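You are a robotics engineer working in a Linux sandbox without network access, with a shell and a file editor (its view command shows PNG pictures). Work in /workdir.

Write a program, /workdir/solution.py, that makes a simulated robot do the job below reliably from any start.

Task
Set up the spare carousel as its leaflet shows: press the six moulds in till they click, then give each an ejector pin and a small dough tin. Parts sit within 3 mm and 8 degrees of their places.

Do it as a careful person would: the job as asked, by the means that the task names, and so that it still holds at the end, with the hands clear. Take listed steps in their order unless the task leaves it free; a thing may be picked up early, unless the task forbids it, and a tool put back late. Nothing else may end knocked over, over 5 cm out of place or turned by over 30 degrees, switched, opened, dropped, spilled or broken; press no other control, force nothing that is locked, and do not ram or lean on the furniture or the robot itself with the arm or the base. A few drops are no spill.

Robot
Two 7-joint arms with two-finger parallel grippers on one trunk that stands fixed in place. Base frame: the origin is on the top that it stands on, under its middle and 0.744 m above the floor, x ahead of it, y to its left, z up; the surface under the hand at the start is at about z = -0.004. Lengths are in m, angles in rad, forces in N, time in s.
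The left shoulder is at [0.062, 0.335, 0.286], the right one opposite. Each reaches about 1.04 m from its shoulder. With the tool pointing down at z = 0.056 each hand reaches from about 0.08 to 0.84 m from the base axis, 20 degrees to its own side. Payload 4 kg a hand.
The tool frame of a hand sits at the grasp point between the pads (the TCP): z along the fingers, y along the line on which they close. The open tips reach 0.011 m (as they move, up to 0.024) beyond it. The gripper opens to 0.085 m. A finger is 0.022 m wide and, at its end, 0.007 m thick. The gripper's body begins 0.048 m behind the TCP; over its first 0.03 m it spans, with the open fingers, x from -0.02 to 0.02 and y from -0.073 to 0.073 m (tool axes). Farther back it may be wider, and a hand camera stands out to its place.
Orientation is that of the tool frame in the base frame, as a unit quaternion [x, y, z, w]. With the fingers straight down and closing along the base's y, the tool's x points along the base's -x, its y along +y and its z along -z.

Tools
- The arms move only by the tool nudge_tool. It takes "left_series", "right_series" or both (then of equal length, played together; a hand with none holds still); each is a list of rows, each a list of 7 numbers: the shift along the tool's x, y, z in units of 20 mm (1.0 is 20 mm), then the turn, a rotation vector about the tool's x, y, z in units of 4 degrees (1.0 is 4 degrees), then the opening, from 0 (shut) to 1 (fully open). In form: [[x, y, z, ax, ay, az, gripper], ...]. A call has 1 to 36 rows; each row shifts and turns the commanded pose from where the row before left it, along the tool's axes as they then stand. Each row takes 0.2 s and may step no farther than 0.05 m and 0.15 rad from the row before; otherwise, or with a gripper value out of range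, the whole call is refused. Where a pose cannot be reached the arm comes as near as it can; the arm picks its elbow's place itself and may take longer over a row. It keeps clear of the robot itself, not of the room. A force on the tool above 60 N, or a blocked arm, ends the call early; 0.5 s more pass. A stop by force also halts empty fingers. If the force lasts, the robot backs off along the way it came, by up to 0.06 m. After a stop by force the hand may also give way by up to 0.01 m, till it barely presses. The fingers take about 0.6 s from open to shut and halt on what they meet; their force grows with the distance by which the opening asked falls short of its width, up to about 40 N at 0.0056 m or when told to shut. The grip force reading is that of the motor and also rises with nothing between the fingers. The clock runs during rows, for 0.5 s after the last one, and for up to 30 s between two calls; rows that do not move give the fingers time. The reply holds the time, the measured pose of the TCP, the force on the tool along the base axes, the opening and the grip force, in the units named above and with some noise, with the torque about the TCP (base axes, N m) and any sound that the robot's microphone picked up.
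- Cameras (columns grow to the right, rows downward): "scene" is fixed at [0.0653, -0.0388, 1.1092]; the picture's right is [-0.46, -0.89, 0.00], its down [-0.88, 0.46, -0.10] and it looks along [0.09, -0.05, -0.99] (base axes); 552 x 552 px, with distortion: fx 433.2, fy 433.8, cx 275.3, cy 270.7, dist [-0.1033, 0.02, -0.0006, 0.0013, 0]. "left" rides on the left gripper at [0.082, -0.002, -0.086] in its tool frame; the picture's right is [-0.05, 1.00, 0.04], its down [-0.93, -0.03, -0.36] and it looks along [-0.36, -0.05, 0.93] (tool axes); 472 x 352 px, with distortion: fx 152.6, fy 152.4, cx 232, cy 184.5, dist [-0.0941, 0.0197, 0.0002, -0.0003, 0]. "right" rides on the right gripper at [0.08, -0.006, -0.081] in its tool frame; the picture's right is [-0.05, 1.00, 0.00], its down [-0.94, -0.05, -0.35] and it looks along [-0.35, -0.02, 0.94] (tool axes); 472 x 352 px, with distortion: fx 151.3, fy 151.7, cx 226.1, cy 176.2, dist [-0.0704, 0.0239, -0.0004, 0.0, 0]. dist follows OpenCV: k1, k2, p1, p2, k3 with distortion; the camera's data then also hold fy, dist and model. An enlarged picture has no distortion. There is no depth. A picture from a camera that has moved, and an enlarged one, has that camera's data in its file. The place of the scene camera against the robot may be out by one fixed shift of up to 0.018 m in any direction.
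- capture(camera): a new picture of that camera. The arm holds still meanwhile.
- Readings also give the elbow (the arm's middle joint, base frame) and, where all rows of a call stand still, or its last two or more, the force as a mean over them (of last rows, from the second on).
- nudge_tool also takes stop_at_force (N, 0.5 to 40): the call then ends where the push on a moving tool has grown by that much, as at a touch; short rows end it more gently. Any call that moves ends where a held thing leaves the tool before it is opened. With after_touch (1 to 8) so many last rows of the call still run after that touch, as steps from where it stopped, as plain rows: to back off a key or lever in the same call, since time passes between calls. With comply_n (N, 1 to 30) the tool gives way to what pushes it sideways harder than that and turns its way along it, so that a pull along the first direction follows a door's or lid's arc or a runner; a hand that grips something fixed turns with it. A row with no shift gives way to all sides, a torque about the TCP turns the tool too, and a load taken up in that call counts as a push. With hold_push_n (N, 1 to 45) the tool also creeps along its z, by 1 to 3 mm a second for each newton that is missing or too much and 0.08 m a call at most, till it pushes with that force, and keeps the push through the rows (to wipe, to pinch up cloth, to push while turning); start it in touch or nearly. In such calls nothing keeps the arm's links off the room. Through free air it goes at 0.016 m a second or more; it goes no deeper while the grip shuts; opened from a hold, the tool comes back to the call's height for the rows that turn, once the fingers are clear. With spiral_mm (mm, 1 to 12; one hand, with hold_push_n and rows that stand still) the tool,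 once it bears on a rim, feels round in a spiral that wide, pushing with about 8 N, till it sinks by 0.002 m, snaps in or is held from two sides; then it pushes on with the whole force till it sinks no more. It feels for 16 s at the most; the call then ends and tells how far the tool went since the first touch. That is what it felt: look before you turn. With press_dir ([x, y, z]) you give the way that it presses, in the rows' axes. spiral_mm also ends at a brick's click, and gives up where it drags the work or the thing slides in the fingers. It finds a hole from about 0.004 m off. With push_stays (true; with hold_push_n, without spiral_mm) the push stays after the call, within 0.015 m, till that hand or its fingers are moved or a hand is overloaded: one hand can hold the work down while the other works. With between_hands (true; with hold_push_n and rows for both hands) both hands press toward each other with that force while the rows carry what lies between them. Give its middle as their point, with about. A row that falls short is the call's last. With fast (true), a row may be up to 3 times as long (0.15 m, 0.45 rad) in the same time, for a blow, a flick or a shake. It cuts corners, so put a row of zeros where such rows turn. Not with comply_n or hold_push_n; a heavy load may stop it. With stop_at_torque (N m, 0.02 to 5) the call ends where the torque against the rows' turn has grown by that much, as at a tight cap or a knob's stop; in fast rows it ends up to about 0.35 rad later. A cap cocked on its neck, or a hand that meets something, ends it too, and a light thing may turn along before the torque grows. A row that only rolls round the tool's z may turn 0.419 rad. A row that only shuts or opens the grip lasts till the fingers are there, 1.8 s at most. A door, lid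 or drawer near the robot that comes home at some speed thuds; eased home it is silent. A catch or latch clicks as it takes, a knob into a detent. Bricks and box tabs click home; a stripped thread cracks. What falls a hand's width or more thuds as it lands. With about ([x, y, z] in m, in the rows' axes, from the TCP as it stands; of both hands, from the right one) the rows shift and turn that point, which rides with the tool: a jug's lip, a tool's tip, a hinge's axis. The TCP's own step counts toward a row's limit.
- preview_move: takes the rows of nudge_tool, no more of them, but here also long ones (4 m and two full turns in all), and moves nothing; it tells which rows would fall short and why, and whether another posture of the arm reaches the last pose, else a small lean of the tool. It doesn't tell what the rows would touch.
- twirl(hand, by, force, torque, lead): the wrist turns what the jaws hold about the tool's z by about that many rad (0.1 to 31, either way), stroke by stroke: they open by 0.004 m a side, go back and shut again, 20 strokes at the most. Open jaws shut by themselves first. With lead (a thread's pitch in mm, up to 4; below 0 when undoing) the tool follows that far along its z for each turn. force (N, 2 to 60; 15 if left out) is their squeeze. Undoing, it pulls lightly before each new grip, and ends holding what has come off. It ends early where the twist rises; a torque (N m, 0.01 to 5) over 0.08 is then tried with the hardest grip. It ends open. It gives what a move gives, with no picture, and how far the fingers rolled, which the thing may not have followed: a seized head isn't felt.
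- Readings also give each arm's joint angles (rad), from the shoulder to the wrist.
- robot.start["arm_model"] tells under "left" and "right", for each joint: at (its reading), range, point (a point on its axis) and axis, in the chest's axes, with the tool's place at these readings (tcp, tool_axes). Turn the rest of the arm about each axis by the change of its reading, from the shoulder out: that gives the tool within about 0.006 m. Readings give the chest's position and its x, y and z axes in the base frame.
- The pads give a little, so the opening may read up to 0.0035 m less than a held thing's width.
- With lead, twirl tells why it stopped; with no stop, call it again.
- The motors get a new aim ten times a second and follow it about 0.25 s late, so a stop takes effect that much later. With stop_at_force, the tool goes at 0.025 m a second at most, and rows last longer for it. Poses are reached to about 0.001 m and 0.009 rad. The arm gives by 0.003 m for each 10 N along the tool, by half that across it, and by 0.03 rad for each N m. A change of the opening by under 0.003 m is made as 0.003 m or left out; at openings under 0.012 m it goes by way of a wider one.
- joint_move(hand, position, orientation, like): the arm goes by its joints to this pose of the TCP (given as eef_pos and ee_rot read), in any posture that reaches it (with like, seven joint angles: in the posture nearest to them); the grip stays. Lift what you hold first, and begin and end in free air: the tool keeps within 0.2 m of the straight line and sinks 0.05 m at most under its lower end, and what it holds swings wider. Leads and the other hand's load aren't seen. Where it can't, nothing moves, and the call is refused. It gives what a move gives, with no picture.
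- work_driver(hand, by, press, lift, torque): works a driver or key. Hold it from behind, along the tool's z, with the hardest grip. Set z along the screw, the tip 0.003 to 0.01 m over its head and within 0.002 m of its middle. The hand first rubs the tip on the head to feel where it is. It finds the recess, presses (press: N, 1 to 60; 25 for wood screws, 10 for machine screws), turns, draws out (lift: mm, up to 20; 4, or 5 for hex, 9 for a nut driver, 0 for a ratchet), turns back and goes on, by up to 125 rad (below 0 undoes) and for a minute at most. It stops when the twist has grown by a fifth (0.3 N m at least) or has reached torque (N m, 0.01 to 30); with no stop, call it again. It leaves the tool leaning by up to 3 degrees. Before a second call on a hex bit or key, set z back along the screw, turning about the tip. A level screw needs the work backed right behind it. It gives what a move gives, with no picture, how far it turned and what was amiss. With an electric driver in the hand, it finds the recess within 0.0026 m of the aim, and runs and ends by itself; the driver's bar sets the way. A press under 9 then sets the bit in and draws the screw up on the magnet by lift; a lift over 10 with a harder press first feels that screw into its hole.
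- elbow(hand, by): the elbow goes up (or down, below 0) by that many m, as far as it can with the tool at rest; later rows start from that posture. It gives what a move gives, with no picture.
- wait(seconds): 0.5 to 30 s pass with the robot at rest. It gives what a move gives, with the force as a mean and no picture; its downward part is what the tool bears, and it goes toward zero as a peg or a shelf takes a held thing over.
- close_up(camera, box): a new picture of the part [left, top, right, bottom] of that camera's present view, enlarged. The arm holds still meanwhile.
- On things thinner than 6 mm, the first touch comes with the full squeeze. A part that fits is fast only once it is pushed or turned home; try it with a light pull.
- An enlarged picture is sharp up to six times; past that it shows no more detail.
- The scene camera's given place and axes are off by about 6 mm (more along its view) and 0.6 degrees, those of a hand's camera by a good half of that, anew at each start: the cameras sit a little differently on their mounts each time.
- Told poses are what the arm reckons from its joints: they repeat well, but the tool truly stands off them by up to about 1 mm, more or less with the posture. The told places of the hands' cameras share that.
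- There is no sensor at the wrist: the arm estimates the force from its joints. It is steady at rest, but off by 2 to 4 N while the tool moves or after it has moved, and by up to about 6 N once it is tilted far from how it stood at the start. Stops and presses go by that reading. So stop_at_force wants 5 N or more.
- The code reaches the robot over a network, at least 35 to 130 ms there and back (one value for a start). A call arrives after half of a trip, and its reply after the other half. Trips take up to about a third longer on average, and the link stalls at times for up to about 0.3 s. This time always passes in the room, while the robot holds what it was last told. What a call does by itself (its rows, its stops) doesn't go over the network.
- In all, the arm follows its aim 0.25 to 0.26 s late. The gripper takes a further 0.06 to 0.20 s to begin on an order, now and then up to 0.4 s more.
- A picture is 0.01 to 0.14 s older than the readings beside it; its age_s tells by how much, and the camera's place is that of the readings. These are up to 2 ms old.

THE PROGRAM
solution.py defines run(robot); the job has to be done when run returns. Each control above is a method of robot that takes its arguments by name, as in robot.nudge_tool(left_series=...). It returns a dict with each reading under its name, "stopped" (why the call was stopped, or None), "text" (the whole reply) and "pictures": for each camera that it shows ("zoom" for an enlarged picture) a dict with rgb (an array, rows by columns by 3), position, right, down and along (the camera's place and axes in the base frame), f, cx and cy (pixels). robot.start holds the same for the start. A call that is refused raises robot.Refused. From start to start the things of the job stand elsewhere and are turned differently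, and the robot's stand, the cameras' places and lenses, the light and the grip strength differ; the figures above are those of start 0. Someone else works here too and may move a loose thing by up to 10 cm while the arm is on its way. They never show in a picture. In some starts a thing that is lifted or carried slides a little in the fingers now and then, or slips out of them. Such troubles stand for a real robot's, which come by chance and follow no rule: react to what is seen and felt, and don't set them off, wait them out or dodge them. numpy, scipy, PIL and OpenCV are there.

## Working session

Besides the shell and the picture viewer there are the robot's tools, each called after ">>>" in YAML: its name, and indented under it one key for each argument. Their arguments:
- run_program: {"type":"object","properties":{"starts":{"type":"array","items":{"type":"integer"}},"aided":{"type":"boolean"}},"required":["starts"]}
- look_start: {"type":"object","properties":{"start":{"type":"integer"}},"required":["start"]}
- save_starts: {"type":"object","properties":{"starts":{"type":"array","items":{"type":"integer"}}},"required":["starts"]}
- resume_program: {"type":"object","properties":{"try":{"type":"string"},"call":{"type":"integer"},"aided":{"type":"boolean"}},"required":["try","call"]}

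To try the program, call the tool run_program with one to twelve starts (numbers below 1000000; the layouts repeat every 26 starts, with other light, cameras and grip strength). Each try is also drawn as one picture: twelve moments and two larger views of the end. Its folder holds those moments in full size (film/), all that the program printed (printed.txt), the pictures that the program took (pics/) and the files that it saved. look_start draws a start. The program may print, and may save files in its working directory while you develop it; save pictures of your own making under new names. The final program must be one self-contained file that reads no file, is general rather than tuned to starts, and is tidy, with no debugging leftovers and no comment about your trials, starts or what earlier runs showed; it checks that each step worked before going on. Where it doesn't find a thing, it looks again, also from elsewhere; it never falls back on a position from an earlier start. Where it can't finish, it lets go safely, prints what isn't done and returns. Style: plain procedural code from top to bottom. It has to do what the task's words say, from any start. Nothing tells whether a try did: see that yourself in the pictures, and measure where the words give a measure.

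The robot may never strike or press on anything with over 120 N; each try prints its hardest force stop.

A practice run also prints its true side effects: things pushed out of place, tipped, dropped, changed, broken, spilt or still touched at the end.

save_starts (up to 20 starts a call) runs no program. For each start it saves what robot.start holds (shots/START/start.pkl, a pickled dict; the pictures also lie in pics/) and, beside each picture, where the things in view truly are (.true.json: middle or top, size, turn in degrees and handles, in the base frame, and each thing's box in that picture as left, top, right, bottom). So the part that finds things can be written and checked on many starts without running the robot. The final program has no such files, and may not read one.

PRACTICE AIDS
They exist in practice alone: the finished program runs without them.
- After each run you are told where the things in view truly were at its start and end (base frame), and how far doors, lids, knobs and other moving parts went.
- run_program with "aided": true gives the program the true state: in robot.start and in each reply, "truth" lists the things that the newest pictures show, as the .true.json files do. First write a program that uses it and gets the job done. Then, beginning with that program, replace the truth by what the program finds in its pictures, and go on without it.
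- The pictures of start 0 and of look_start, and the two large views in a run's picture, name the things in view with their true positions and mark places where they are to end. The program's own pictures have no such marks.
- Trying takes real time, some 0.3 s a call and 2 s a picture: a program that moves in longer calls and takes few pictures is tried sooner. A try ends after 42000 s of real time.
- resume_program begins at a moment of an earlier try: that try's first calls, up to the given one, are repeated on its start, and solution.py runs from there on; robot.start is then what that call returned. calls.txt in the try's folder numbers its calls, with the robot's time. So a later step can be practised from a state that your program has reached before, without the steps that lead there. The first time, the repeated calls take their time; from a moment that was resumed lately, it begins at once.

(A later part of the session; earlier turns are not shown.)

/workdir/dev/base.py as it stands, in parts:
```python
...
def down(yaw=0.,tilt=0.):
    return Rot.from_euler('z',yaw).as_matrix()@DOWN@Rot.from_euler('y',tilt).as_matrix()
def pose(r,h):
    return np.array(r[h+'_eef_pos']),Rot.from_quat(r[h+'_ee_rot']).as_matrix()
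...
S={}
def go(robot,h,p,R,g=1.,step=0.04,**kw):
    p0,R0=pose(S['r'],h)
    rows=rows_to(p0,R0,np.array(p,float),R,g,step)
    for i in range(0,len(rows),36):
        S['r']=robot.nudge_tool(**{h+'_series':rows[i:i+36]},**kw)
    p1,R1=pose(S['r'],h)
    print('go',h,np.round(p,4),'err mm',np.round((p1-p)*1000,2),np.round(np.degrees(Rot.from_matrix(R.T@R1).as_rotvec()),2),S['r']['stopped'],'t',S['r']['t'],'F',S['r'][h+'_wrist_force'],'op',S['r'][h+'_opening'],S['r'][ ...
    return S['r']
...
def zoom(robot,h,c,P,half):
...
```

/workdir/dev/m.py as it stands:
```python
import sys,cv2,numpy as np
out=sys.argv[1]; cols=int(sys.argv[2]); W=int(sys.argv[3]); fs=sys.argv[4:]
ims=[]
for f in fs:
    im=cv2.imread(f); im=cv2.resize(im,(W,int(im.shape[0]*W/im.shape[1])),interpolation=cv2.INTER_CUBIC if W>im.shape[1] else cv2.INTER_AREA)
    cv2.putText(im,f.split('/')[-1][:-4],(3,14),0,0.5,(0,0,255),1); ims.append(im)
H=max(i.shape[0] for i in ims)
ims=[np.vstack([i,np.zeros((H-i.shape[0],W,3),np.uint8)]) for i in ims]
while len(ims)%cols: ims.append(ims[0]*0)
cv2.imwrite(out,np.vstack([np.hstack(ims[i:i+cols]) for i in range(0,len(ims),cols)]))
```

View /workdir/dev/v/b.png

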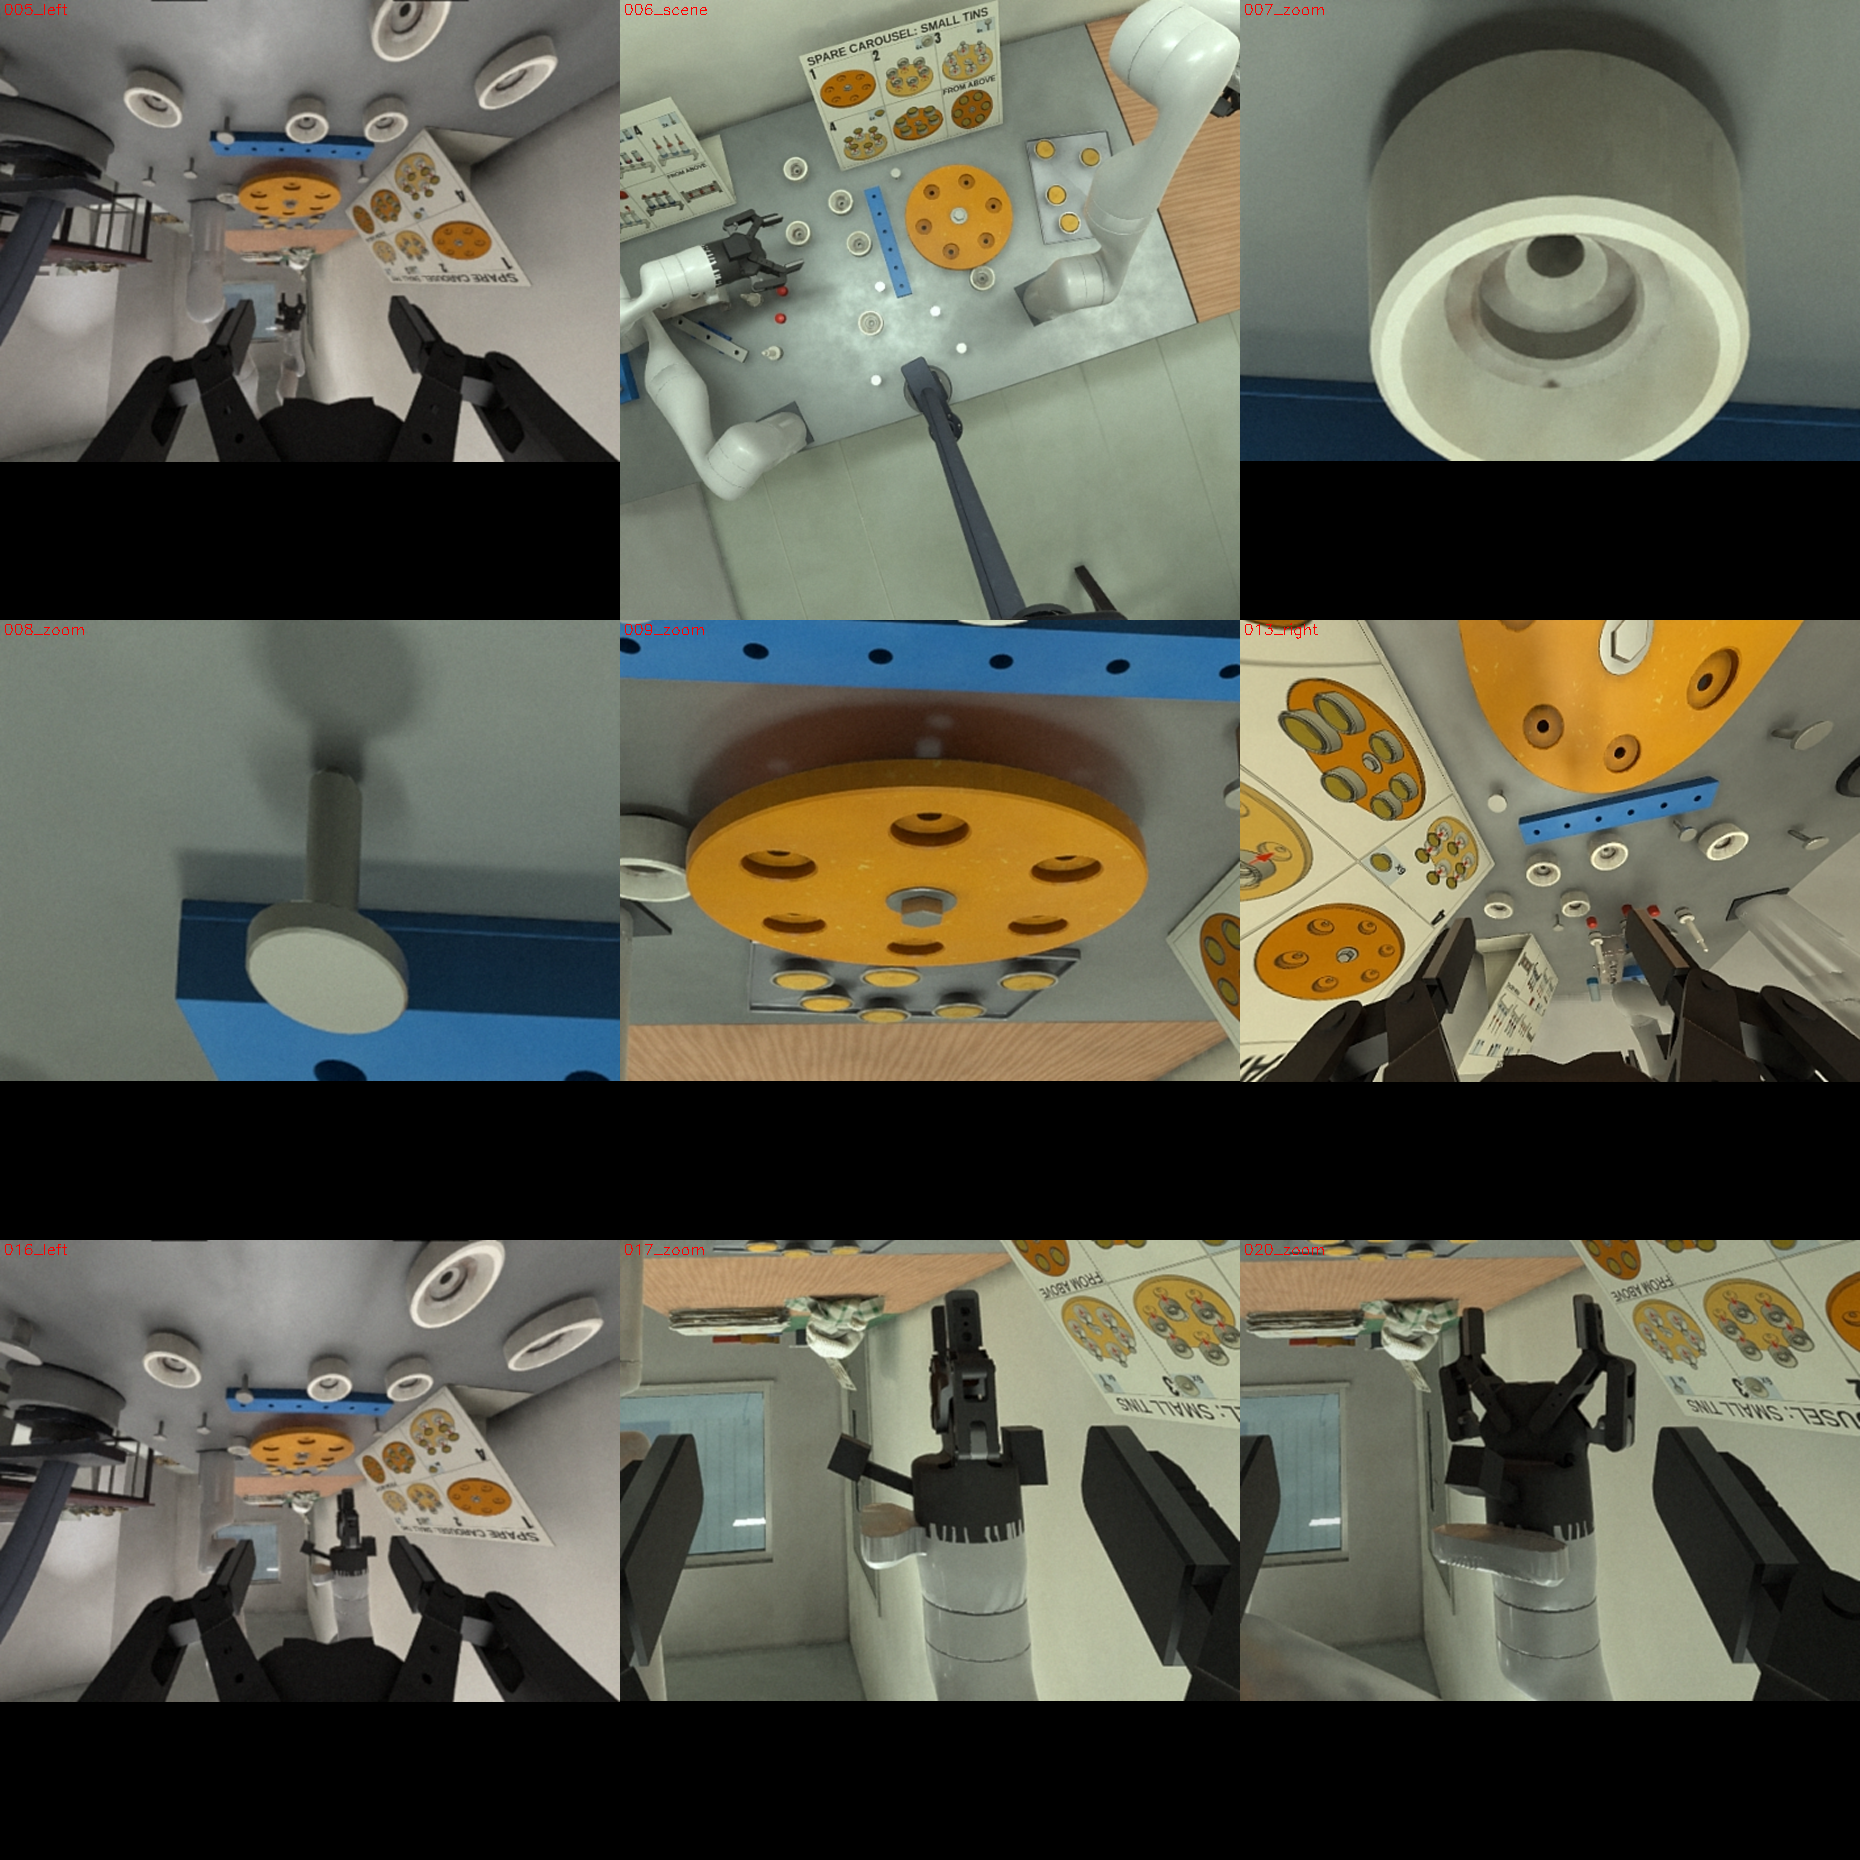

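```bash
cd /workdir; cat > dev/k0.py <<'E'
import pickle,numpy as np,re
from scipy.spatial.transform import Rotation as Rot
np.set_printoptions(precision=4,suppress=True,linewidth=150)
s=pickle.load(open('shots/0/start.pkl','rb'))
def fk(m,q):
    R=np.eye(3);t=np.array(s['chest position']);P=[];A=[]
    for a,p,d in zip(m['axis'],m['point'],np.array(q)-m['at']):
        a=np.array(a)/np.linalg.norm(a);p=np.array(p)
        P.append(R@p+t);A.append(R@a)
        r=Rot.from_rotvec(a*d).as_matrix(); t=t+R@(p-r@p);R=R@r
    return np.array(P),np.array(A),R@m['tcp']+t,R@np.array(m['tool_axes']).T
for h in ['left','right']:
    P,A,p,R=fk(s['arm_model'][h],np.zeros(7)); print(np.c_[P,A],p,R,sep='\n')
    txt=open('runs/005_start0/printed.txt').read()
    for q,e in list(zip(re.findall(h+r'_joint angles: (.*)',txt),re.findall(h+r'_eef_pos: (.*)',txt)))[:6]:
        print((fk(s['arm_model'][h],eval(q))[2]-eval(e))*1000)
E
python3 dev/k0.py
cat > dev/meas0.py <<'E'
import json,cv2,numpy as np
def load(f):
    c=json.load(open(f+'.json')); c={k:(np.array(v) if isinstance(v,list) else v) for k,v in c.items()}; c['rgb']=cv2.imread(f+'.png')[:,:,::-1].copy(); return c
def ray(c,uv):
    uv=np.array(uv,float).reshape(-1,1,2)
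    K=np.array([[c['f'],0,c['cx']],[0,c.get('fy',c['f']),c['cy']],[0,0,1]])
    n=cv2.undistortPoints(uv,K,np.array(c.get('dist',np.zeros(5)),float))[:,0]
    d=n[:,:1]*c['right']+n[:,1:]*c['down']+c['along']; return d/np.linalg.norm(d,axis=1,keepdims=True)
def onz(c,uv,z):
    d=ray(c,uv); return c['position']+d*((z-c['position'][2])/d[:,2:])
def tri(obs):
    A=np.zeros((3,3));b=np.zeros(3)
    for c,uv in obs:
        d=ray(c,uv)[0];M=np.eye(3)-np.outer(d,d);A+=M;b+=M@c['position']
    return np.linalg.solve(A,b)
if __name__=='__main__':
    np.set_printoptions(precision=4,suppress=True)
    a=load('runs/003_start0/pics/005_zoom'); b=load('runs/005_start0/pics/009_zoom')
    ka=472/600;kb=472/620
    p=tri([(a,np.array([1060-600,228.5])*ka),(b,np.array([930-620,830-620])*kb)]);print(p)
    p=tri([(a,np.array([754-600,189])*ka),(b,np.array([915-620,947-620])*kb)]);print(p)
    for z in (0.04,0.045):
        q=onz(a,np.array([[82,165],[539,165],[118.5,187],[189.5,192],[460,228.5],[154,189]])*ka,z);print(q,np.linalg.norm(q[0]-q[1]),np.linalg.norm(q[2]-q[3]),np.linalg.norm(q[4]-q[5]))
E
python3 dev/meas0.py
```

```text
[[ 0.0602  0.3301  0.1576  0.      0.     -1.    ]
 [ 0.0602  0.3354  0.2859  0.      1.      0.    ]
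 [ 0.0602  0.3418  0.4964  0.0001  0.      1.    ]
 [ 0.0602  0.3355  0.7067  0.0001  1.      0.    ]
 [ 0.0602  0.3291  0.9151  0.0001 -0.0001  1.    ]
 [ 0.0602  0.329   1.021   0.0001  1.      0.    ]
 [ 0.0602  0.3288  1.1885  0.0001 -0.      1.    ]]
[0.0602 0.3288 1.3305]
[[-1.     -0.      0.0001]
 [ 0.     -1.     -0.    ]
 [ 0.0001 -0.      1.    ]]
[0.4906 0.4569 0.3573]
[0.5194 0.4263 0.0716]
[ 0.0802  0.4517 -0.2063]
[ 0.2294 -0.1545 -0.1326]
[-0.2881 -0.0483 -0.2593]
[ 0.2441 -0.2654  0.3958]
[[ 0.0602 -0.3299  0.1576  0.      0.      1.    ]
 [ 0.0602 -0.3352  0.2859  0.      1.      0.    ]
 [ 0.0602 -0.3416  0.4964  0.0001 -0.     -1.    ]
 [ 0.0602 -0.3352  0.7067 -0.      1.     -0.    ]
 [ 0.0602 -0.3288  0.9151  0.     -0.0001 -1.    ]
 [ 0.0602 -0.3287  1.021   0.      1.     -0.0001]
 [ 0.0602 -0.3285  1.1884 -0.      0.     -1.    ]]
[ 0.0602 -0.3285  1.3305]
[[-1.      0.      0.    ]
 [-0.     -1.     -0.    ]
 [ 0.0001 -0.      1.    ]]
[ 0.2353  0.5959 -0.2427]
[0.3392 0.3799 0.5739]
[ 0.3147 -0.8069  0.2328]
[0.4195 0.0971 0.3562]
[0.0864 0.6312 0.1924]
[-0.1807  0.1209 -0.0585]
[ 0.3259 -0.161   0.0413]
[ 0.2965 -0.3272  0.0408]
[[ 0.2817 -0.3635  0.04  ]
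 [ 0.2954 -0.1214  0.04  ]
 [ 0.2932 -0.3463  0.04  ]
 [ 0.2978 -0.3083  0.04  ]
 [ 0.3247 -0.1603  0.04  ]
 [ 0.2953 -0.3273  0.04  ]] 0.2424478299720535 0.038209347517647 0.1695503319475125
[[ 0.2825 -0.3612  0.045 ]
 [ 0.2959 -0.1242  0.045 ]
 [ 0.2938 -0.3444  0.045 ]
 [ 0.2983 -0.3072  0.045 ]
 [ 0.3246 -0.1623  0.045 ]
 [ 0.2958 -0.3258  0.045 ]] 0.23741361423343116 0.03741596405590187 0.1660297685765093
```

```bash
cd /workdir; cat >> dev/base.py <<'E'
def posture(h,p,R):
    s=1 if h=='right' else -1
    w=np.array(p)-0.3095*R[:,2]-[0.0602,-0.33*s,0.2859]
    az=np.arctan2(w[1],w[0]); r=np.hypot(w[0],w[1]); d=np.linalg.norm(w); a,b=0.4208,0.3143
    q4=np.arccos(np.clip((d*d-a*a-b*b)/(2*a*b),-1,1)); q2=np.arctan2(r,w[2])-np.arctan2(b*np.sin(q4),a+b*np.cos(q4))
    M=Rot.from_euler('ZY',[az,q2+q4]).as_matrix().T@R@np.diag([-1,-1,1])
    e=Rot.from_matrix(M).as_euler('ZYZ')
    return np.array([s*az,q2,0,q4,-s*e[0],e[1],-s*e[2]])
def extra(r):
    skip=('t:','left_','right_','chest','left joints','right joints')
    x=[l for l in r['text'].split('\n') if not l.startswith(skip)]
    if x: print('    >>',x)
def jm(robot,h,p,R):
    q=posture(h,p,R); t0=S['r']['t']
    S['r']=r=robot.joint_move(hand=h,position=[float(x) for x in p],orientation=Rot.from_matrix(R).as_quat().tolist(),like=q.tolist())
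    p1,R1=pose(r,h)
    print('jm',h,np.round(q,2),np.round(np.array(r[h+'_joint angles'])-q,3),'err',np.round((p1-p)*1000,2),np.round(np.degrees(Rot.from_matrix(R.T@R1).as_rotvec()),2),'dt',round(r['t']-t0,1)); extra(r)
    return r
def nudge(robot,h,rows,**kw):
    S['r']=r=robot.nudge_tool(**{h+'_series':rows},**kw)
    print('nudge',kw,r['t'],r[h+'_eef_pos'],r[h+'_ee_rot'],'F',r[h+'_wrist_force'],'op',r[h+'_opening'],r[h+'_grasp_force']); extra(r)
    return r
def shot(robot,h,P,half):
    c=dict(robot.start['pictures'][h]); p0,R0=pose(robot.start,h); p1,R1=pose(S['r'],h); D=R1@R0.T
    c['position']=p1+D@(c['position']-p0)
    for k in ('right','down','along'): c[k]=D@c[k]
    return zoom(robot,h,c,P,half)
E
cat dev/base.py > solution.py; cat >> solution.py <<'E'
def run(robot):
    S['r']=robot.start
    jm(robot,'left',[0.3,0.2,0.3],down(-1.75))
    jm(robot,'left',[0.33,0.12,0.15],down(-1.75))
    go(robot,'left',[0.33,0.12,0.04],down(-1.75))
    for g in (1,0.64,0.26,0):
        go(robot,'left',[0.33,0.12,0.03],down(-1.75),g)
        nudge(robot,'left',[[0,0,0,0,0,0,g]]*3)
        nudge(robot,'left',[[0,0,0.05,0,0,0,g]]*30,stop_at_force=5)
        nudge(robot,'left',[[0,0,0,0,0,0,g]]*3)
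    go(robot,'left',[0.33,0.12,0.2],down(-1.75))
    jm(robot,'left',[0.36,0.3,0.2],down(-1.75))
    R=down(np.pi); h='right'
    jm(robot,h,[0.364,-0.012,0.15],R)
    shot(robot,h,[0.364,-0.012,0.029],0.04)
    go(robot,h,[0.364,-0.012,0.036],R,0.85); print(S['r']['right_joint angles'])
    nudge(robot,h,[[0,0,0,0,0,0,0.5]])
    go(robot,h,[0.364,-0.012,0.12],R,0.5)
    robot.capture(camera=h)
    shot(robot,h,[0.364,-0.012,0.11],0.04)
    shot(robot,'left',[0.364,-0.012,0.1],0.04)
    seat=np.array([0.3259,-0.161,0.041])
    go(robot,h,seat+[0,0,0.07],R,0.5)
    shot(robot,h,seat,0.05)
    jm(robot,'left',[0.33,0.12,0.15],down(-1.75))
    go(robot,'left',[0.33,0.08,0.03],down(-1.75))
    go(robot,h,seat+[0,0,0.045],R,0.5)
    shot(robot,'left',seat+[0,0,0.02],0.04)
    nudge(robot,h,[[0,0,0.05,0,0,0,0.5]]*16,stop_at_force=6)
    nudge(robot,h,[[0,0,0,0,0,0,0.5]]*3)
    shot(robot,'left',seat+[0,0,0.02],0.04)
    for i in range(10):
        r=nudge(robot,h,[[0,0,0.1,0,0,0,0.5]]+[[0,0,0,0,0,0,0.5]]*2)
        if abs(r['right_wrist_force'][2])>48: break
    shot(robot,'left',seat+[0,0,0.02],0.04)
    nudge(robot,h,[[0,0,-0.6,0,0,0,0.5]]+[[0,0,0,0,0,0,0.5]]*2)
    nudge(robot,h,[[0,0,0,0,0,0,0.85]])
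    go(robot,h,seat+[0,0,0.12],R,0.85)
    shot(robot,'left',seat+[0,0,0.02],0.04)
    shot(robot,h,seat+[0,0,0.02],0.05)
    robot.capture(camera=h)
    go(robot,'left',[0.33,0.12,0.2],down(-1.75))
    jm(robot,'left',[0.36,0.3,0.2],down(-1.75))
    go(robot,h,[0.253,-0.011,0.16],R,0.6)
    go(robot,h,[0.253,-0.011,0.09],R,0.6)
    shot(robot,h,[0.253,-0.011,0.033],0.04)
    go(robot,h,[0.253,-0.011,0.050],R,0.5)
    nudge(robot,h,[[0,0,0,0,0,0,0.18]])
    go(robot,h,[0.253,-0.011,0.15],R,0.18)
    shot(robot,h,[0.253,-0.011,0.12],0.03)
    go(robot,h,seat+[0,0,0.09],R,0.18)
    jm(robot,'left',[0.33,0.12,0.15],down(-1.75))
    go(robot,'left',[0.33,0.08,0.03],down(-1.75))
    shot(robot,'left',seat+[0,0,0.04],0.04)
    shot(robot,h,seat+[0,0,0.03],0.04)
    nudge(robot,h,[[0,0,0.1,0,0,0,0.18]]*19,stop_at_force=6)
    shot(robot,'left',seat+[0,0,0.02],0.04)
    nudge(robot,h,[[0,0,0,0,0,0,0.4]])
    go(robot,h,seat+[0,0,0.12],R,0.85)
    shot(robot,h,seat+[0,0,0.02],0.04)
    R=down(2.6)
    go(robot,h,[0.37,-0.502,0.16],R,0.85)
    shot(robot,h,[0.37,-0.502,0.016],0.04)
    go(robot,h,[0.37,-0.502,0.033],R,0.75)
    for g in (0.056,0.052,0.0485,0.045):
        r=nudge(robot,h,[[0,0,0,0,0,0,g/0.085]]*2)
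        if r['right_grasp_force']>10: break
    g=g/0.085
    go(robot,h,[0.37,-0.502,0.13],R,g)
    shot(robot,h,[0.37,-0.502,0.11],0.04)
    R=down(np.pi/2)
    go(robot,h,seat+[0,0,0.09],R,g)
    go(robot,h,seat+[0,0,0.065],R,g)
    shot(robot,'left',seat+[0,0,0.03],0.04)
    nudge(robot,h,[[0,0,0.05,0,0,0,g]]*22,stop_at_force=5)
    shot(robot,'left',seat+[0,0,0.03],0.04)
    nudge(robot,h,[[0,0,0,0,0,0,0.75]])
    go(robot,h,seat+[0,0,0.12],R,0.85)
    shot(robot,h,seat+[0,0,0.02],0.04)
    shot(robot,'left',seat+[0,0,0.03],0.04)
    print([t for t in robot.capture(camera='scene')['truth'] if t['centre'][2]>0.03])
    print('.'*1500)
E
```

```text
(no output)
```

>>> run_program:
  starts: [0]
  aided: true

```text
start 0: the program ran to its end; ended at 132 s after 92 calls; force stops 0; side effects: none; picture: runs/006_start0/film.png
truly, at the start (base frame, m): steel ejector pin middle [0.072, 0.091, 0.014], turned -92.0 degrees; small dough tin middle [0.188, -0.467, 0.008], turned 22.0 degrees; steel ejector pin middle [0.472, -0.16, 0.014], turned 128.0 degrees; small dough tin middle [0.191, -0.54, 0.008], turned 1.0 degrees; steel ejector pin middle [0.049, -0.109, 0.014], turned 3.0 degrees; small dough tin middle [0.26, -0.472, 0.008], turned 121.0 degrees; steel ejector pin middle [0.147, -0.095, 0.014], turned -144.0 degrees; small dough tin middle [0.233, -0.594, 0.008], turned 75.0 degrees; steel ejector pin middle [0.253, -0.011, 0.014], turned 170.0 degrees; small dough tin middle [0.37, -0.502, 0.008], turned -14.0 degrees; steel ejector pin middle [0.507, 0.152, 0.014], turned 154.0 degrees; small dough tin middle [0.305, -0.591, 0.008], turned -2.0 degrees; small nylon mould middle [0.166, -0.224, 0.012], turned 70.0 degrees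; small nylon mould middle [0.191, 0.045, 0.012], turned 6.0 degrees; small nylon mould middle [0.364, -0.012, 0.012], turned -133.0 degrees; small nylon mould middle [0.451, 0.102, 0.012], turned -175.0 degrees
truly, at the end (base frame, m): steel ejector pin middle [0.072, 0.091, 0.014], turned -92.0 degrees; small dough tin middle [0.188, -0.467, 0.008], turned 22.0 degrees; steel ejector pin middle [0.472, -0.16, 0.014], turned 128.0 degrees; small dough tin middle [0.191, -0.54, 0.008], turned 1.0 degrees; steel ejector pin middle [0.049, -0.109, 0.014], turned 3.0 degrees; small dough tin middle [0.26, -0.472, 0.008], turned 121.0 degrees; steel ejector pin middle [0.147, -0.095, 0.014], turned -144.0 degrees; small dough tin middle [0.233, -0.594, 0.008], turned 75.0 degrees; steel ejector pin middle [0.327, -0.159, 0.038], turned -176.0 degrees; small dough tin middle [0.327, -0.16, 0.065], turned -73.0 degrees; steel ejector pin middle [0.507, 0.152, 0.014], turned 154.0 degrees; small dough tin middle [0.305, -0.591, 0.008], turned -2.0 degrees; small nylon mould middle [0.166, -0.224, 0.012], turned 70.0 degrees; small nylon mould middle [0.191, 0.045, 0.012], turned 6.0 degrees; small nylon mould middle [0.327, -0.159, 0.05], turned -133.0 degrees; small nylon mould middle [0.451, 0.102, 0.012], turned -175.0 degrees
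 the force on the tool changed by as much as was asked; the commanded pose now lies on the row's line, as far along as the tool got"]
refused 399 is not a number from 0 to 352
nudge {} 130.4 [0.3265, -0.162, 0.0902] [-0.705, 0.71, -0.001, -0.001] F [2.3, -0.3, -1.8] op 0.0641 0.1
go right [ 0.3259 -0.161   0.161 ] err mm [-0.2  1.5 -0.1] [ 0.24 -0.08 -0.16] None t 131.4 F [1.6, 1.8, 0.9] op 0.072 0.1 []
zoom [ 0.3259 -0.161   0.061 ] [193. 153. 275. 214.] 5.70 times; it has an f, cx and cy of its own
refused 399 is not a number from 0 to 352
[{'name': 'steel ejector pin', 'centre': [0.327, -0.159, 0.038], 'size': [0.023, 0.022, 0.037], 'yaw': -176.0, 'tilt': 0, 'foot_top_z': [0.019, 0.056]}, {'name': 'small dough tin', 'centre': [0.327, -0.16, 0.065], 'size': [0.052, 0.05, 0.017], 'yaw': -73.0, 'tilt': 0, 'foot_top_z': [0.056, 0.073]}, {'name': 'small nylon mould', 'centre': [0.327, -0.159, 0.05], 'size': [0.054, 0.056, 0.033], 'yaw': -133.0, 'tilt': 0, 'foot_top_z': [0.033, 0.066]}]
.........................................................................................................................................................................................................................................................................................................................................................................................................................................................................................................................................................................................................................................................................................................................................................................................................................................................................................................................................................................................................................................................................................................................................................................................................................................................................................................................................................................................................................................................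...................................................................................................
```

```bash
cd /workdir; cut -c1-200 runs/006_start0/printed.txt | grep -v "^zoom" | head -105; P=runs/006_start0/pics; ls $P | grep png | tr '\n' ' '; python3 dev/m.py dev/v/b.png 4 472 $(ls $P/*.png | grep -v -e 000_ -e scene | head -16)
```

```text
jm left [ 0.5  -0.06  0.    1.95  0.    1.26 -1.89] [-0.066  0.004 -0.056 -0.004 -0.005  0.003  0.014] err [-0.2 -0.3  0. ] [0.09 0.07 0.12] dt 12.9
jm left [ 0.66  0.3   0.    2.08  0.    0.76 -2.05] [-0.017  0.002 -0.016 -0.004  0.005  0.004  0.002] err [-0.1 -0.2  0. ] [ 0.16 -0.01  0.28] dt 2.3
go left [0.33 0.12 0.04] err mm [ 0.4  0.4 -0.4] [-0.16  0.01 -0.29] None t 16.5 F [-0.3, 0.3, -0.9] op 0.0852 0.2 []
go left [0.33 0.12 0.03] err mm [ 0.4  0.1 -0.4] [-0.09 -0.07  0.12] None t 17.3 F [0.8, -0.5, 0.8] op 0.0852 0.0 []
nudge {} 18.5 [0.33, 0.1198, 0.0301] [0.768, 0.64, 0.0, 0.001] F [0.7, -0.5, 0.3] op 0.0852 0.1
nudge {'stop_at_force': 5} 24.6 [0.3299, 0.1198, 0.0067] [0.768, 0.64, 0.0, 0.0] F [0.5, -0.1, 1.2] op 0.0852 0.3
    >> ["stopped in row 27 (left hand): the force on the tool changed by as much as was asked; the commanded pose now lies on the row's line, as far along as the tool got"]
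nudge {} 25.7 [0.3299, 0.1198, 0.0067] [0.768, 0.64, 0.0, 0.001] F [0.3, -0.1, 1.0] op 0.0852 0.2
go left [0.33 0.12 0.03] err mm [-0.2 -0.4 -0.4] [-0.09 -0.07  0.28] None t 27.1 F [0.2, -0.1, -0.9] op 0.0545 0.1 []
nudge {} 28.3 [0.3298, 0.1197, 0.0296] [0.768, 0.64, 0.0, 0.001] F [0.3, -0.2, -0.8] op 0.0545 0.1
nudge {'stop_at_force': 5} 32.4 [0.3301, 0.1197, 0.0161] [0.769, 0.639, 0.0, 0.0] F [-0.5, -0.5, -0.5] op 0.0545 0.0
    >> ["stopped in row 17 (left hand): the force on the tool changed by as much as was asked; the commanded pose now lies on the row's line, as far along as the tool got"]
nudge {} 33.6 [0.3302, 0.1196, 0.0161] [0.769, 0.639, 0.0, 0.0] F [-0.7, -0.4, -0.8] op 0.0545 0.6
go left [0.33 0.12 0.03] err mm [-0.5  0.7 -0.2] [-0.09 -0.07 -0.29] None t 34.9 F [0.3, 0.6, -0.6] op 0.0223 0.1 []
nudge {} 36.1 [0.3294, 0.1207, 0.0297] [0.766, 0.643, 0.0, 0.0] F [0.3, 0.6, -0.6] op 0.0223 0.1
nudge {'stop_at_force': 5} 39.1 [0.3302, 0.1203, 0.0197] [0.766, 0.643, 0.0, 0.0] F [0.7, 0.5, 0.6] op 0.0223 0.1
    >> ["stopped in row 12 (left hand): the force on the tool changed by as much as was asked; the commanded pose now lies on the row's line, as far along as the tool got"]
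nudge {} 40.3 [0.3303, 0.1202, 0.0197] [0.766, 0.643, 0.0, 0.0] F [0.6, 0.4, 0.3] op 0.0223 0.4
go left [0.33 0.12 0.03] err mm [-0.2  0.3  0. ] [ 0.    0.   -0.29] None t 41.6 F [0.1, 0.3, -1.2] op 0.0 28.1 []
nudge {} 42.8 [0.3298, 0.1203, 0.0299] [0.766, 0.643, 0.0, 0.0] F [0.1, 0.3, -1.1] op 0.0 28.1
nudge {'stop_at_force': 5} 46.1 [0.3291, 0.1206, 0.0199] [0.766, 0.643, 0.0, 0.0] F [0.0, -0.2, -0.5] op 0.0 28.7
    >> ["stopped in row 13 (left hand): the force on the tool changed by as much as was asked; the commanded pose now lies on the row's line, as far along as the tool got"]
nudge {} 47.3 [0.3292, 0.1205, 0.02] [0.766, 0.643, 0.0, 0.0] F [0.0, -0.4, -0.7] op 0.0 28.2
go left [0.33 0.12 0.2 ] err mm [ 0.3  0.1 -0.4] [-0.09 -0.07  0.03] None t 48.9 F [1.2, -1.3, -1.6] op 0.0852 0.0 []
jm left [ 0.1   0.13  0.    2.11  0.    0.91 -1.49] [ 0.073 -0.001  0.091  0.001 -0.017 -0.001  0.027] err [ 0.   0.4 -0.3] [-0.01 -0.16 -0.13] dt 2.3
jm right [ 0.81  0.49  0.    1.77 -0.    0.89 -0.81] [-0.01  -0.002 -0.014  0.002  0.014 -0.004 -0.011] err [-0.3  0.   0.1] [-0.11  0.34 -0.11] dt 5.8
go right [ 0.364 -0.012  0.036] err mm [-0.5  0.1 -0.9] [ 0.11 -0.34 -0.11] None t 58.3 F [1.1, -0.7, 0.8] op 0.072 0.1 []
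[0.792, 0.696, -0.014, 1.873, 0.007, 0.576, -0.808]
nudge {} 59.5 [0.3633, -0.0122, 0.0365] [1.0, 0.001, -0.003, -0.001] F [1.9, -1.0, -0.4] op 0.0552 40.1
go right [ 0.364 -0.012  0.12 ] err mm [ 0.8  0.3 -0.5] [-0.11  0.    0.34] None t 61.1 F [-0.1, -0.6, -2.6] op 0.0552 40.3 []
go right [ 0.3259 -0.161   0.111 ] err mm [-0.4  0.  -0. ] [0.11 0.11 0.23] None t 63.0 F [0.6, -0.5, -0.9] op 0.0552 39.3 []
jm left [ 0.66  0.3   0.    2.08  0.    0.76 -2.05] [-0.008  0.001 -0.007 -0.     0.002 -0.     0.002] err [-0.3 -0.2 -0.2] [0.   0.   0.03] dt 2.6
go left [0.33 0.08 0.03] err mm [0.2 0.1 0.1] [ 0.16 -0.01  0.03] None t 67.0 F [-1.1, 0.0, -0.4] op 0.0852 0.1 []
go right [ 0.3259 -0.161   0.086 ] err mm [ 0.1 -0.1 -0.3] [-0.23 -0.23  0.34] None t 67.8 F [1.6, 0.6, 3.1] op 0.0552 40.2 []
refused 378 is not a number from 0 to 352
nudge {'stop_at_force': 6} 70.5 [0.3258, -0.1605, 0.0795] [1.0, -0.003, -0.002, 0.002] F [1.0, -0.9, 0.6] op 0.0552 39.3
    >> ["stopped in row 10 (right hand): the force on the tool changed by as much as was asked; the commanded pose now lies on the row's line, as far along as the tool got"]
nudge {} 71.7 [0.3261, -0.1605, 0.0796] [1.0, -0.003, -0.003, 0.002] F [-2.0, 0.3, 1.0] op 0.0552 40.1
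refused 378 is not a number from 0 to 352
nudge {} 73.0 [0.3259, -0.1604, 0.0794] [1.0, -0.002, 0.0, 0.0] F [-2.1, 0.8, 4.1] op 0.0552 39.6
nudge {} 74.2 [0.3256, -0.1598, 0.0787] [1.0, -0.001, 0.0, 0.0] F [-3.8, 1.7, 10.1] op 0.0552 39.5
nudge {} 75.4 [0.3258, -0.16, 0.0749] [1.0, -0.002, -0.002, -0.002] F [-0.2, 3.5, 4.5] op 0.0552 39.7
nudge {} 76.6 [0.3258, -0.1599, 0.0749] [1.0, -0.002, -0.002, -0.002] F [-1.5, 2.7, 10.6] op 0.0552 40.2
nudge {} 77.8 [0.3259, -0.1598, 0.0748] [1.0, -0.002, -0.001, -0.002] F [-2.4, 2.1, 15.9] op 0.0552 39.9
nudge {} 79.2 [0.326, -0.1597, 0.0748] [1.0, -0.002, -0.001, -0.002] F [-2.9, 1.8, 18.5] op 0.0552 39.9
nudge {} 80.4 [0.326, -0.1597, 0.0747] [1.0, -0.002, -0.001, -0.002] F [-3.9, 1.3, 23.7] op 0.0552 40.1
nudge {} 81.6 [0.3257, -0.1596, 0.0735] [1.0, -0.002, 0.0, -0.003] F [-7.0, 0.5, 26.4] op 0.0552 39.9
    >> ['heard: snap']
nudge {} 82.8 [0.3257, -0.1596, 0.0734] [1.0, -0.002, 0.0, -0.004] F [-7.0, -1.2, 31.3] op 0.0552 39.6
nudge {} 84.0 [0.3257, -0.1596, 0.0734] [1.0, -0.002, 0.001, -0.004] F [-7.9, -2.0, 36.5] op 0.0552 39.6
refused 378 is not a number from 0 to 352
nudge {} 85.3 [0.3257, -0.1596, 0.0734] [1.0, -0.002, 0.0, -0.004] F [-2.1, 3.5, 4.7] op 0.0552 39.5
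nudge {} 86.9 [0.3257, -0.1596, 0.0734] [1.0, -0.002, 0.0, -0.005] F [2.2, -0.6, -0.8] op 0.0725 0.0
go right [ 0.3259 -0.161   0.161 ] err mm [ 1.1 -1.  -2.2] [-0.46  0.23  0.34] None t 88.3 F [1.1, -0.8, -0.5] op 0.0725 0.0 []
refused 378 is not a number from 0 to 352
go left [0.33 0.12 0.2 ] err mm [-0.1  0.3  0.2] [-0.09 -0.07  0.03] None t 90.4 F [-0.4, 0.3, -0.5] op 0.0852 0.0 []
jm left [ 0.1   0.13  0.    2.11  0.    0.91 -1.49] [ 0.026 -0.001  0.04   0.    -0.01   0.001  0.02 ] err [0.1 0.8 0. ] [-0.01 -0.16 -0.04] dt 2.4
go right [ 0.253 -0.011  0.16 ] err mm [-1.3  0.3 -0.8] [-0.34 -0.23 -0.34] None t 94.6 F [0.6, -1.5, -0.1] op 0.0516 0.0 []
go right [ 0.253 -0.011  0.09 ] err mm [-0.3 -0.5  0.4] [-0.   -0.11 -0.23] None t 95.8 F [1.3, -0.1, -0.7] op 0.0516 0.0 []
go right [ 0.253 -0.011  0.05 ] err mm [ 0.5  0.7 -0.2] [-0.   -0.11  0.34] None t 96.9 F [0.8, 0.7, 0.5] op 0.0425 0.0 []
nudge {} 98.6 [0.2535, -0.0104, 0.0498] [1.0, -0.003, 0.002, -0.004] F [1.9, 0.5, -0.5] op 0.0228 38.8
go right [ 0.253 -0.011  0.15 ] err mm [0.5 0.5 0.6] [-0.34 -0.11 -0.11] None t 99.8 F [1.7, -0.4, -0.6] op 0.0228 39.1 []
go right [ 0.3259 -0.161   0.131 ] err mm [-0.6 -0.9 -0.6] [-0.34  0.11 -0.  ] None t 101.5 F [1.7, 0.7, 0.7] op 0.0228 39.1 []
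jm left [ 0.66  0.3   0.    2.08  0.    0.76 -2.05] [-0.019  0.001 -0.019 -0.     0.007 -0.    -0.003] err [ 0.1 -0.6 -0.2] [0.   0.   0.03] dt 2.5
go left [0.33 0.08 0.03] err mm [ 0.   0.2 -0.4] [0.   0.   0.03] None t 105.3 F [-0.1, -1.7, -0.3] op 0.0852 0.0 []
refused 429 is not a number from 0 to 352
nudge {'stop_at_force': 6} 110.0 [0.3271, -0.1595, 0.0935] [1.0, 0.001, 0.003, -0.002] F [2.3, 2.5, 1.9] op 0.0228 39.5
refused 380 is not a number from 0 to 352
nudge {} 111.0 [0.3252, -0.1608, 0.0926] [1.0, 0.001, 0.003, -0.001] F [1.3, 0.6, 0.9] op 0.0343 0.2
go right [ 0.3259 -0.161   0.161 ] err mm [ 0.6 -0.8  0.7] [-0.   -0.11  0.34] None t 112.0 F [0.5, 0.5, -1.0] op 0.0725 0.0 []
go right [ 0.37  -0.502  0.16 ] err mm [ 1.  -0.1 -0.1] [-0.11  0.03 -0.29] None t 114.7 F [1.3, -1.2, -1.7] op 0.0725 0.0 []
go right [ 0.37  -0.502  0.033] err mm [-0.4  0.3 -0.2] [-0.28 -0.16  0.18] None t 116.2 F [1.0, -0.9, 0.2] op 0.0643 0.2 []
nudge {} 117.4 [0.3697, -0.5016, 0.0329] [0.963, -0.269, -0.001, 0.002] F [1.3, -1.1, 0.3] op 0.0564 0.1
nudge {} 118.6 [0.3697, -0.5016, 0.0328] [0.963, -0.269, -0.001, 0.002] F [1.3, -1.2, 0.2] op 0.0523 0.0
nudge {} 119.6 [0.3697, -0.5015, 0.033] [0.963, -0.269, -0.001, 0.002] F [1.2, -1.0, 0.6] op 0.0511 17.2
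go right [ 0.37  -0.502  0.13 ] err mm [-0.1 -0.4 -0.1] [ 0.11 -0.03  0.18] None t 120.9 F [0.5, 0.9, 1.3] op 0.0511 17.8 []
go right [ 0.3259 -0.161   0.131 ] err mm [-1.8  0.1 -0.2] [-0.   -0.32 -0.65] None t 123.8 F [1.0, -1.1, -0.8] op 0.0511 17.0 []
go right [ 0.3259 -0.161   0.106 ] err mm [ 1.  -0.3  0.3] [-0.08 -0.08  0.32] None t 124.6 F [1.8, 1.0, 0.0] op 0.0511 16.7 []
refused 399 is not a number from 0 to 352
nudge {'stop_at_force': 5} 129.3 [0.3266, -0.1602, 0.0904] [-0.705, 0.709, 0.002, 0.001] F [2.4, 2.0, 0.4] op 0.0511 17.0
    >> ["stopped in row 20 (right hand): the force on the tool changed by as much as was asked; the commanded pose now lies on the row's line, as far along as the tool got"]
refused 399 is not a number from 0 to 352
nudge {} 130.4 [0.3265, -0.162, 0.0902] [-0.705, 0.71, -0.001, -0.001] F [2.3, -0.3, -1.8] op 0.0641 0.1
go right [ 0.3259 -0.161   0.161 ] err mm [-0.2  1.5 -0.1] [ 0.24 -0.08 -0.16] None t 131.4 F [1.6, 1.8, 0.9] op 0.072 0.1 []
refused 399 is not a number from 0 to 352
[{'name': 'steel ejector pin', 'centre': [0.327, -0.159, 0.038], 'size': [0.023, 0.022, 0.037], 'yaw': -176.0, 'tilt': 0, 'foot_top_z': [0.019, 0.056]}, {'name': 'small dough tin', 'centre': [0.327, -
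........................................................................................................................................................................................................
000_left.png 000_right.png 000_scene.png 031_zoom.png 035_right.png 036_zoom.png 037_zoom.png 040_zoom.png 063_zoom.png 064_right.png 070_zoom.png 075_zoom.png 080_zoom.png 085_zoom.png 087_zoom.png 094_zoom.png 102_zoom.png 103_scene.png 
```

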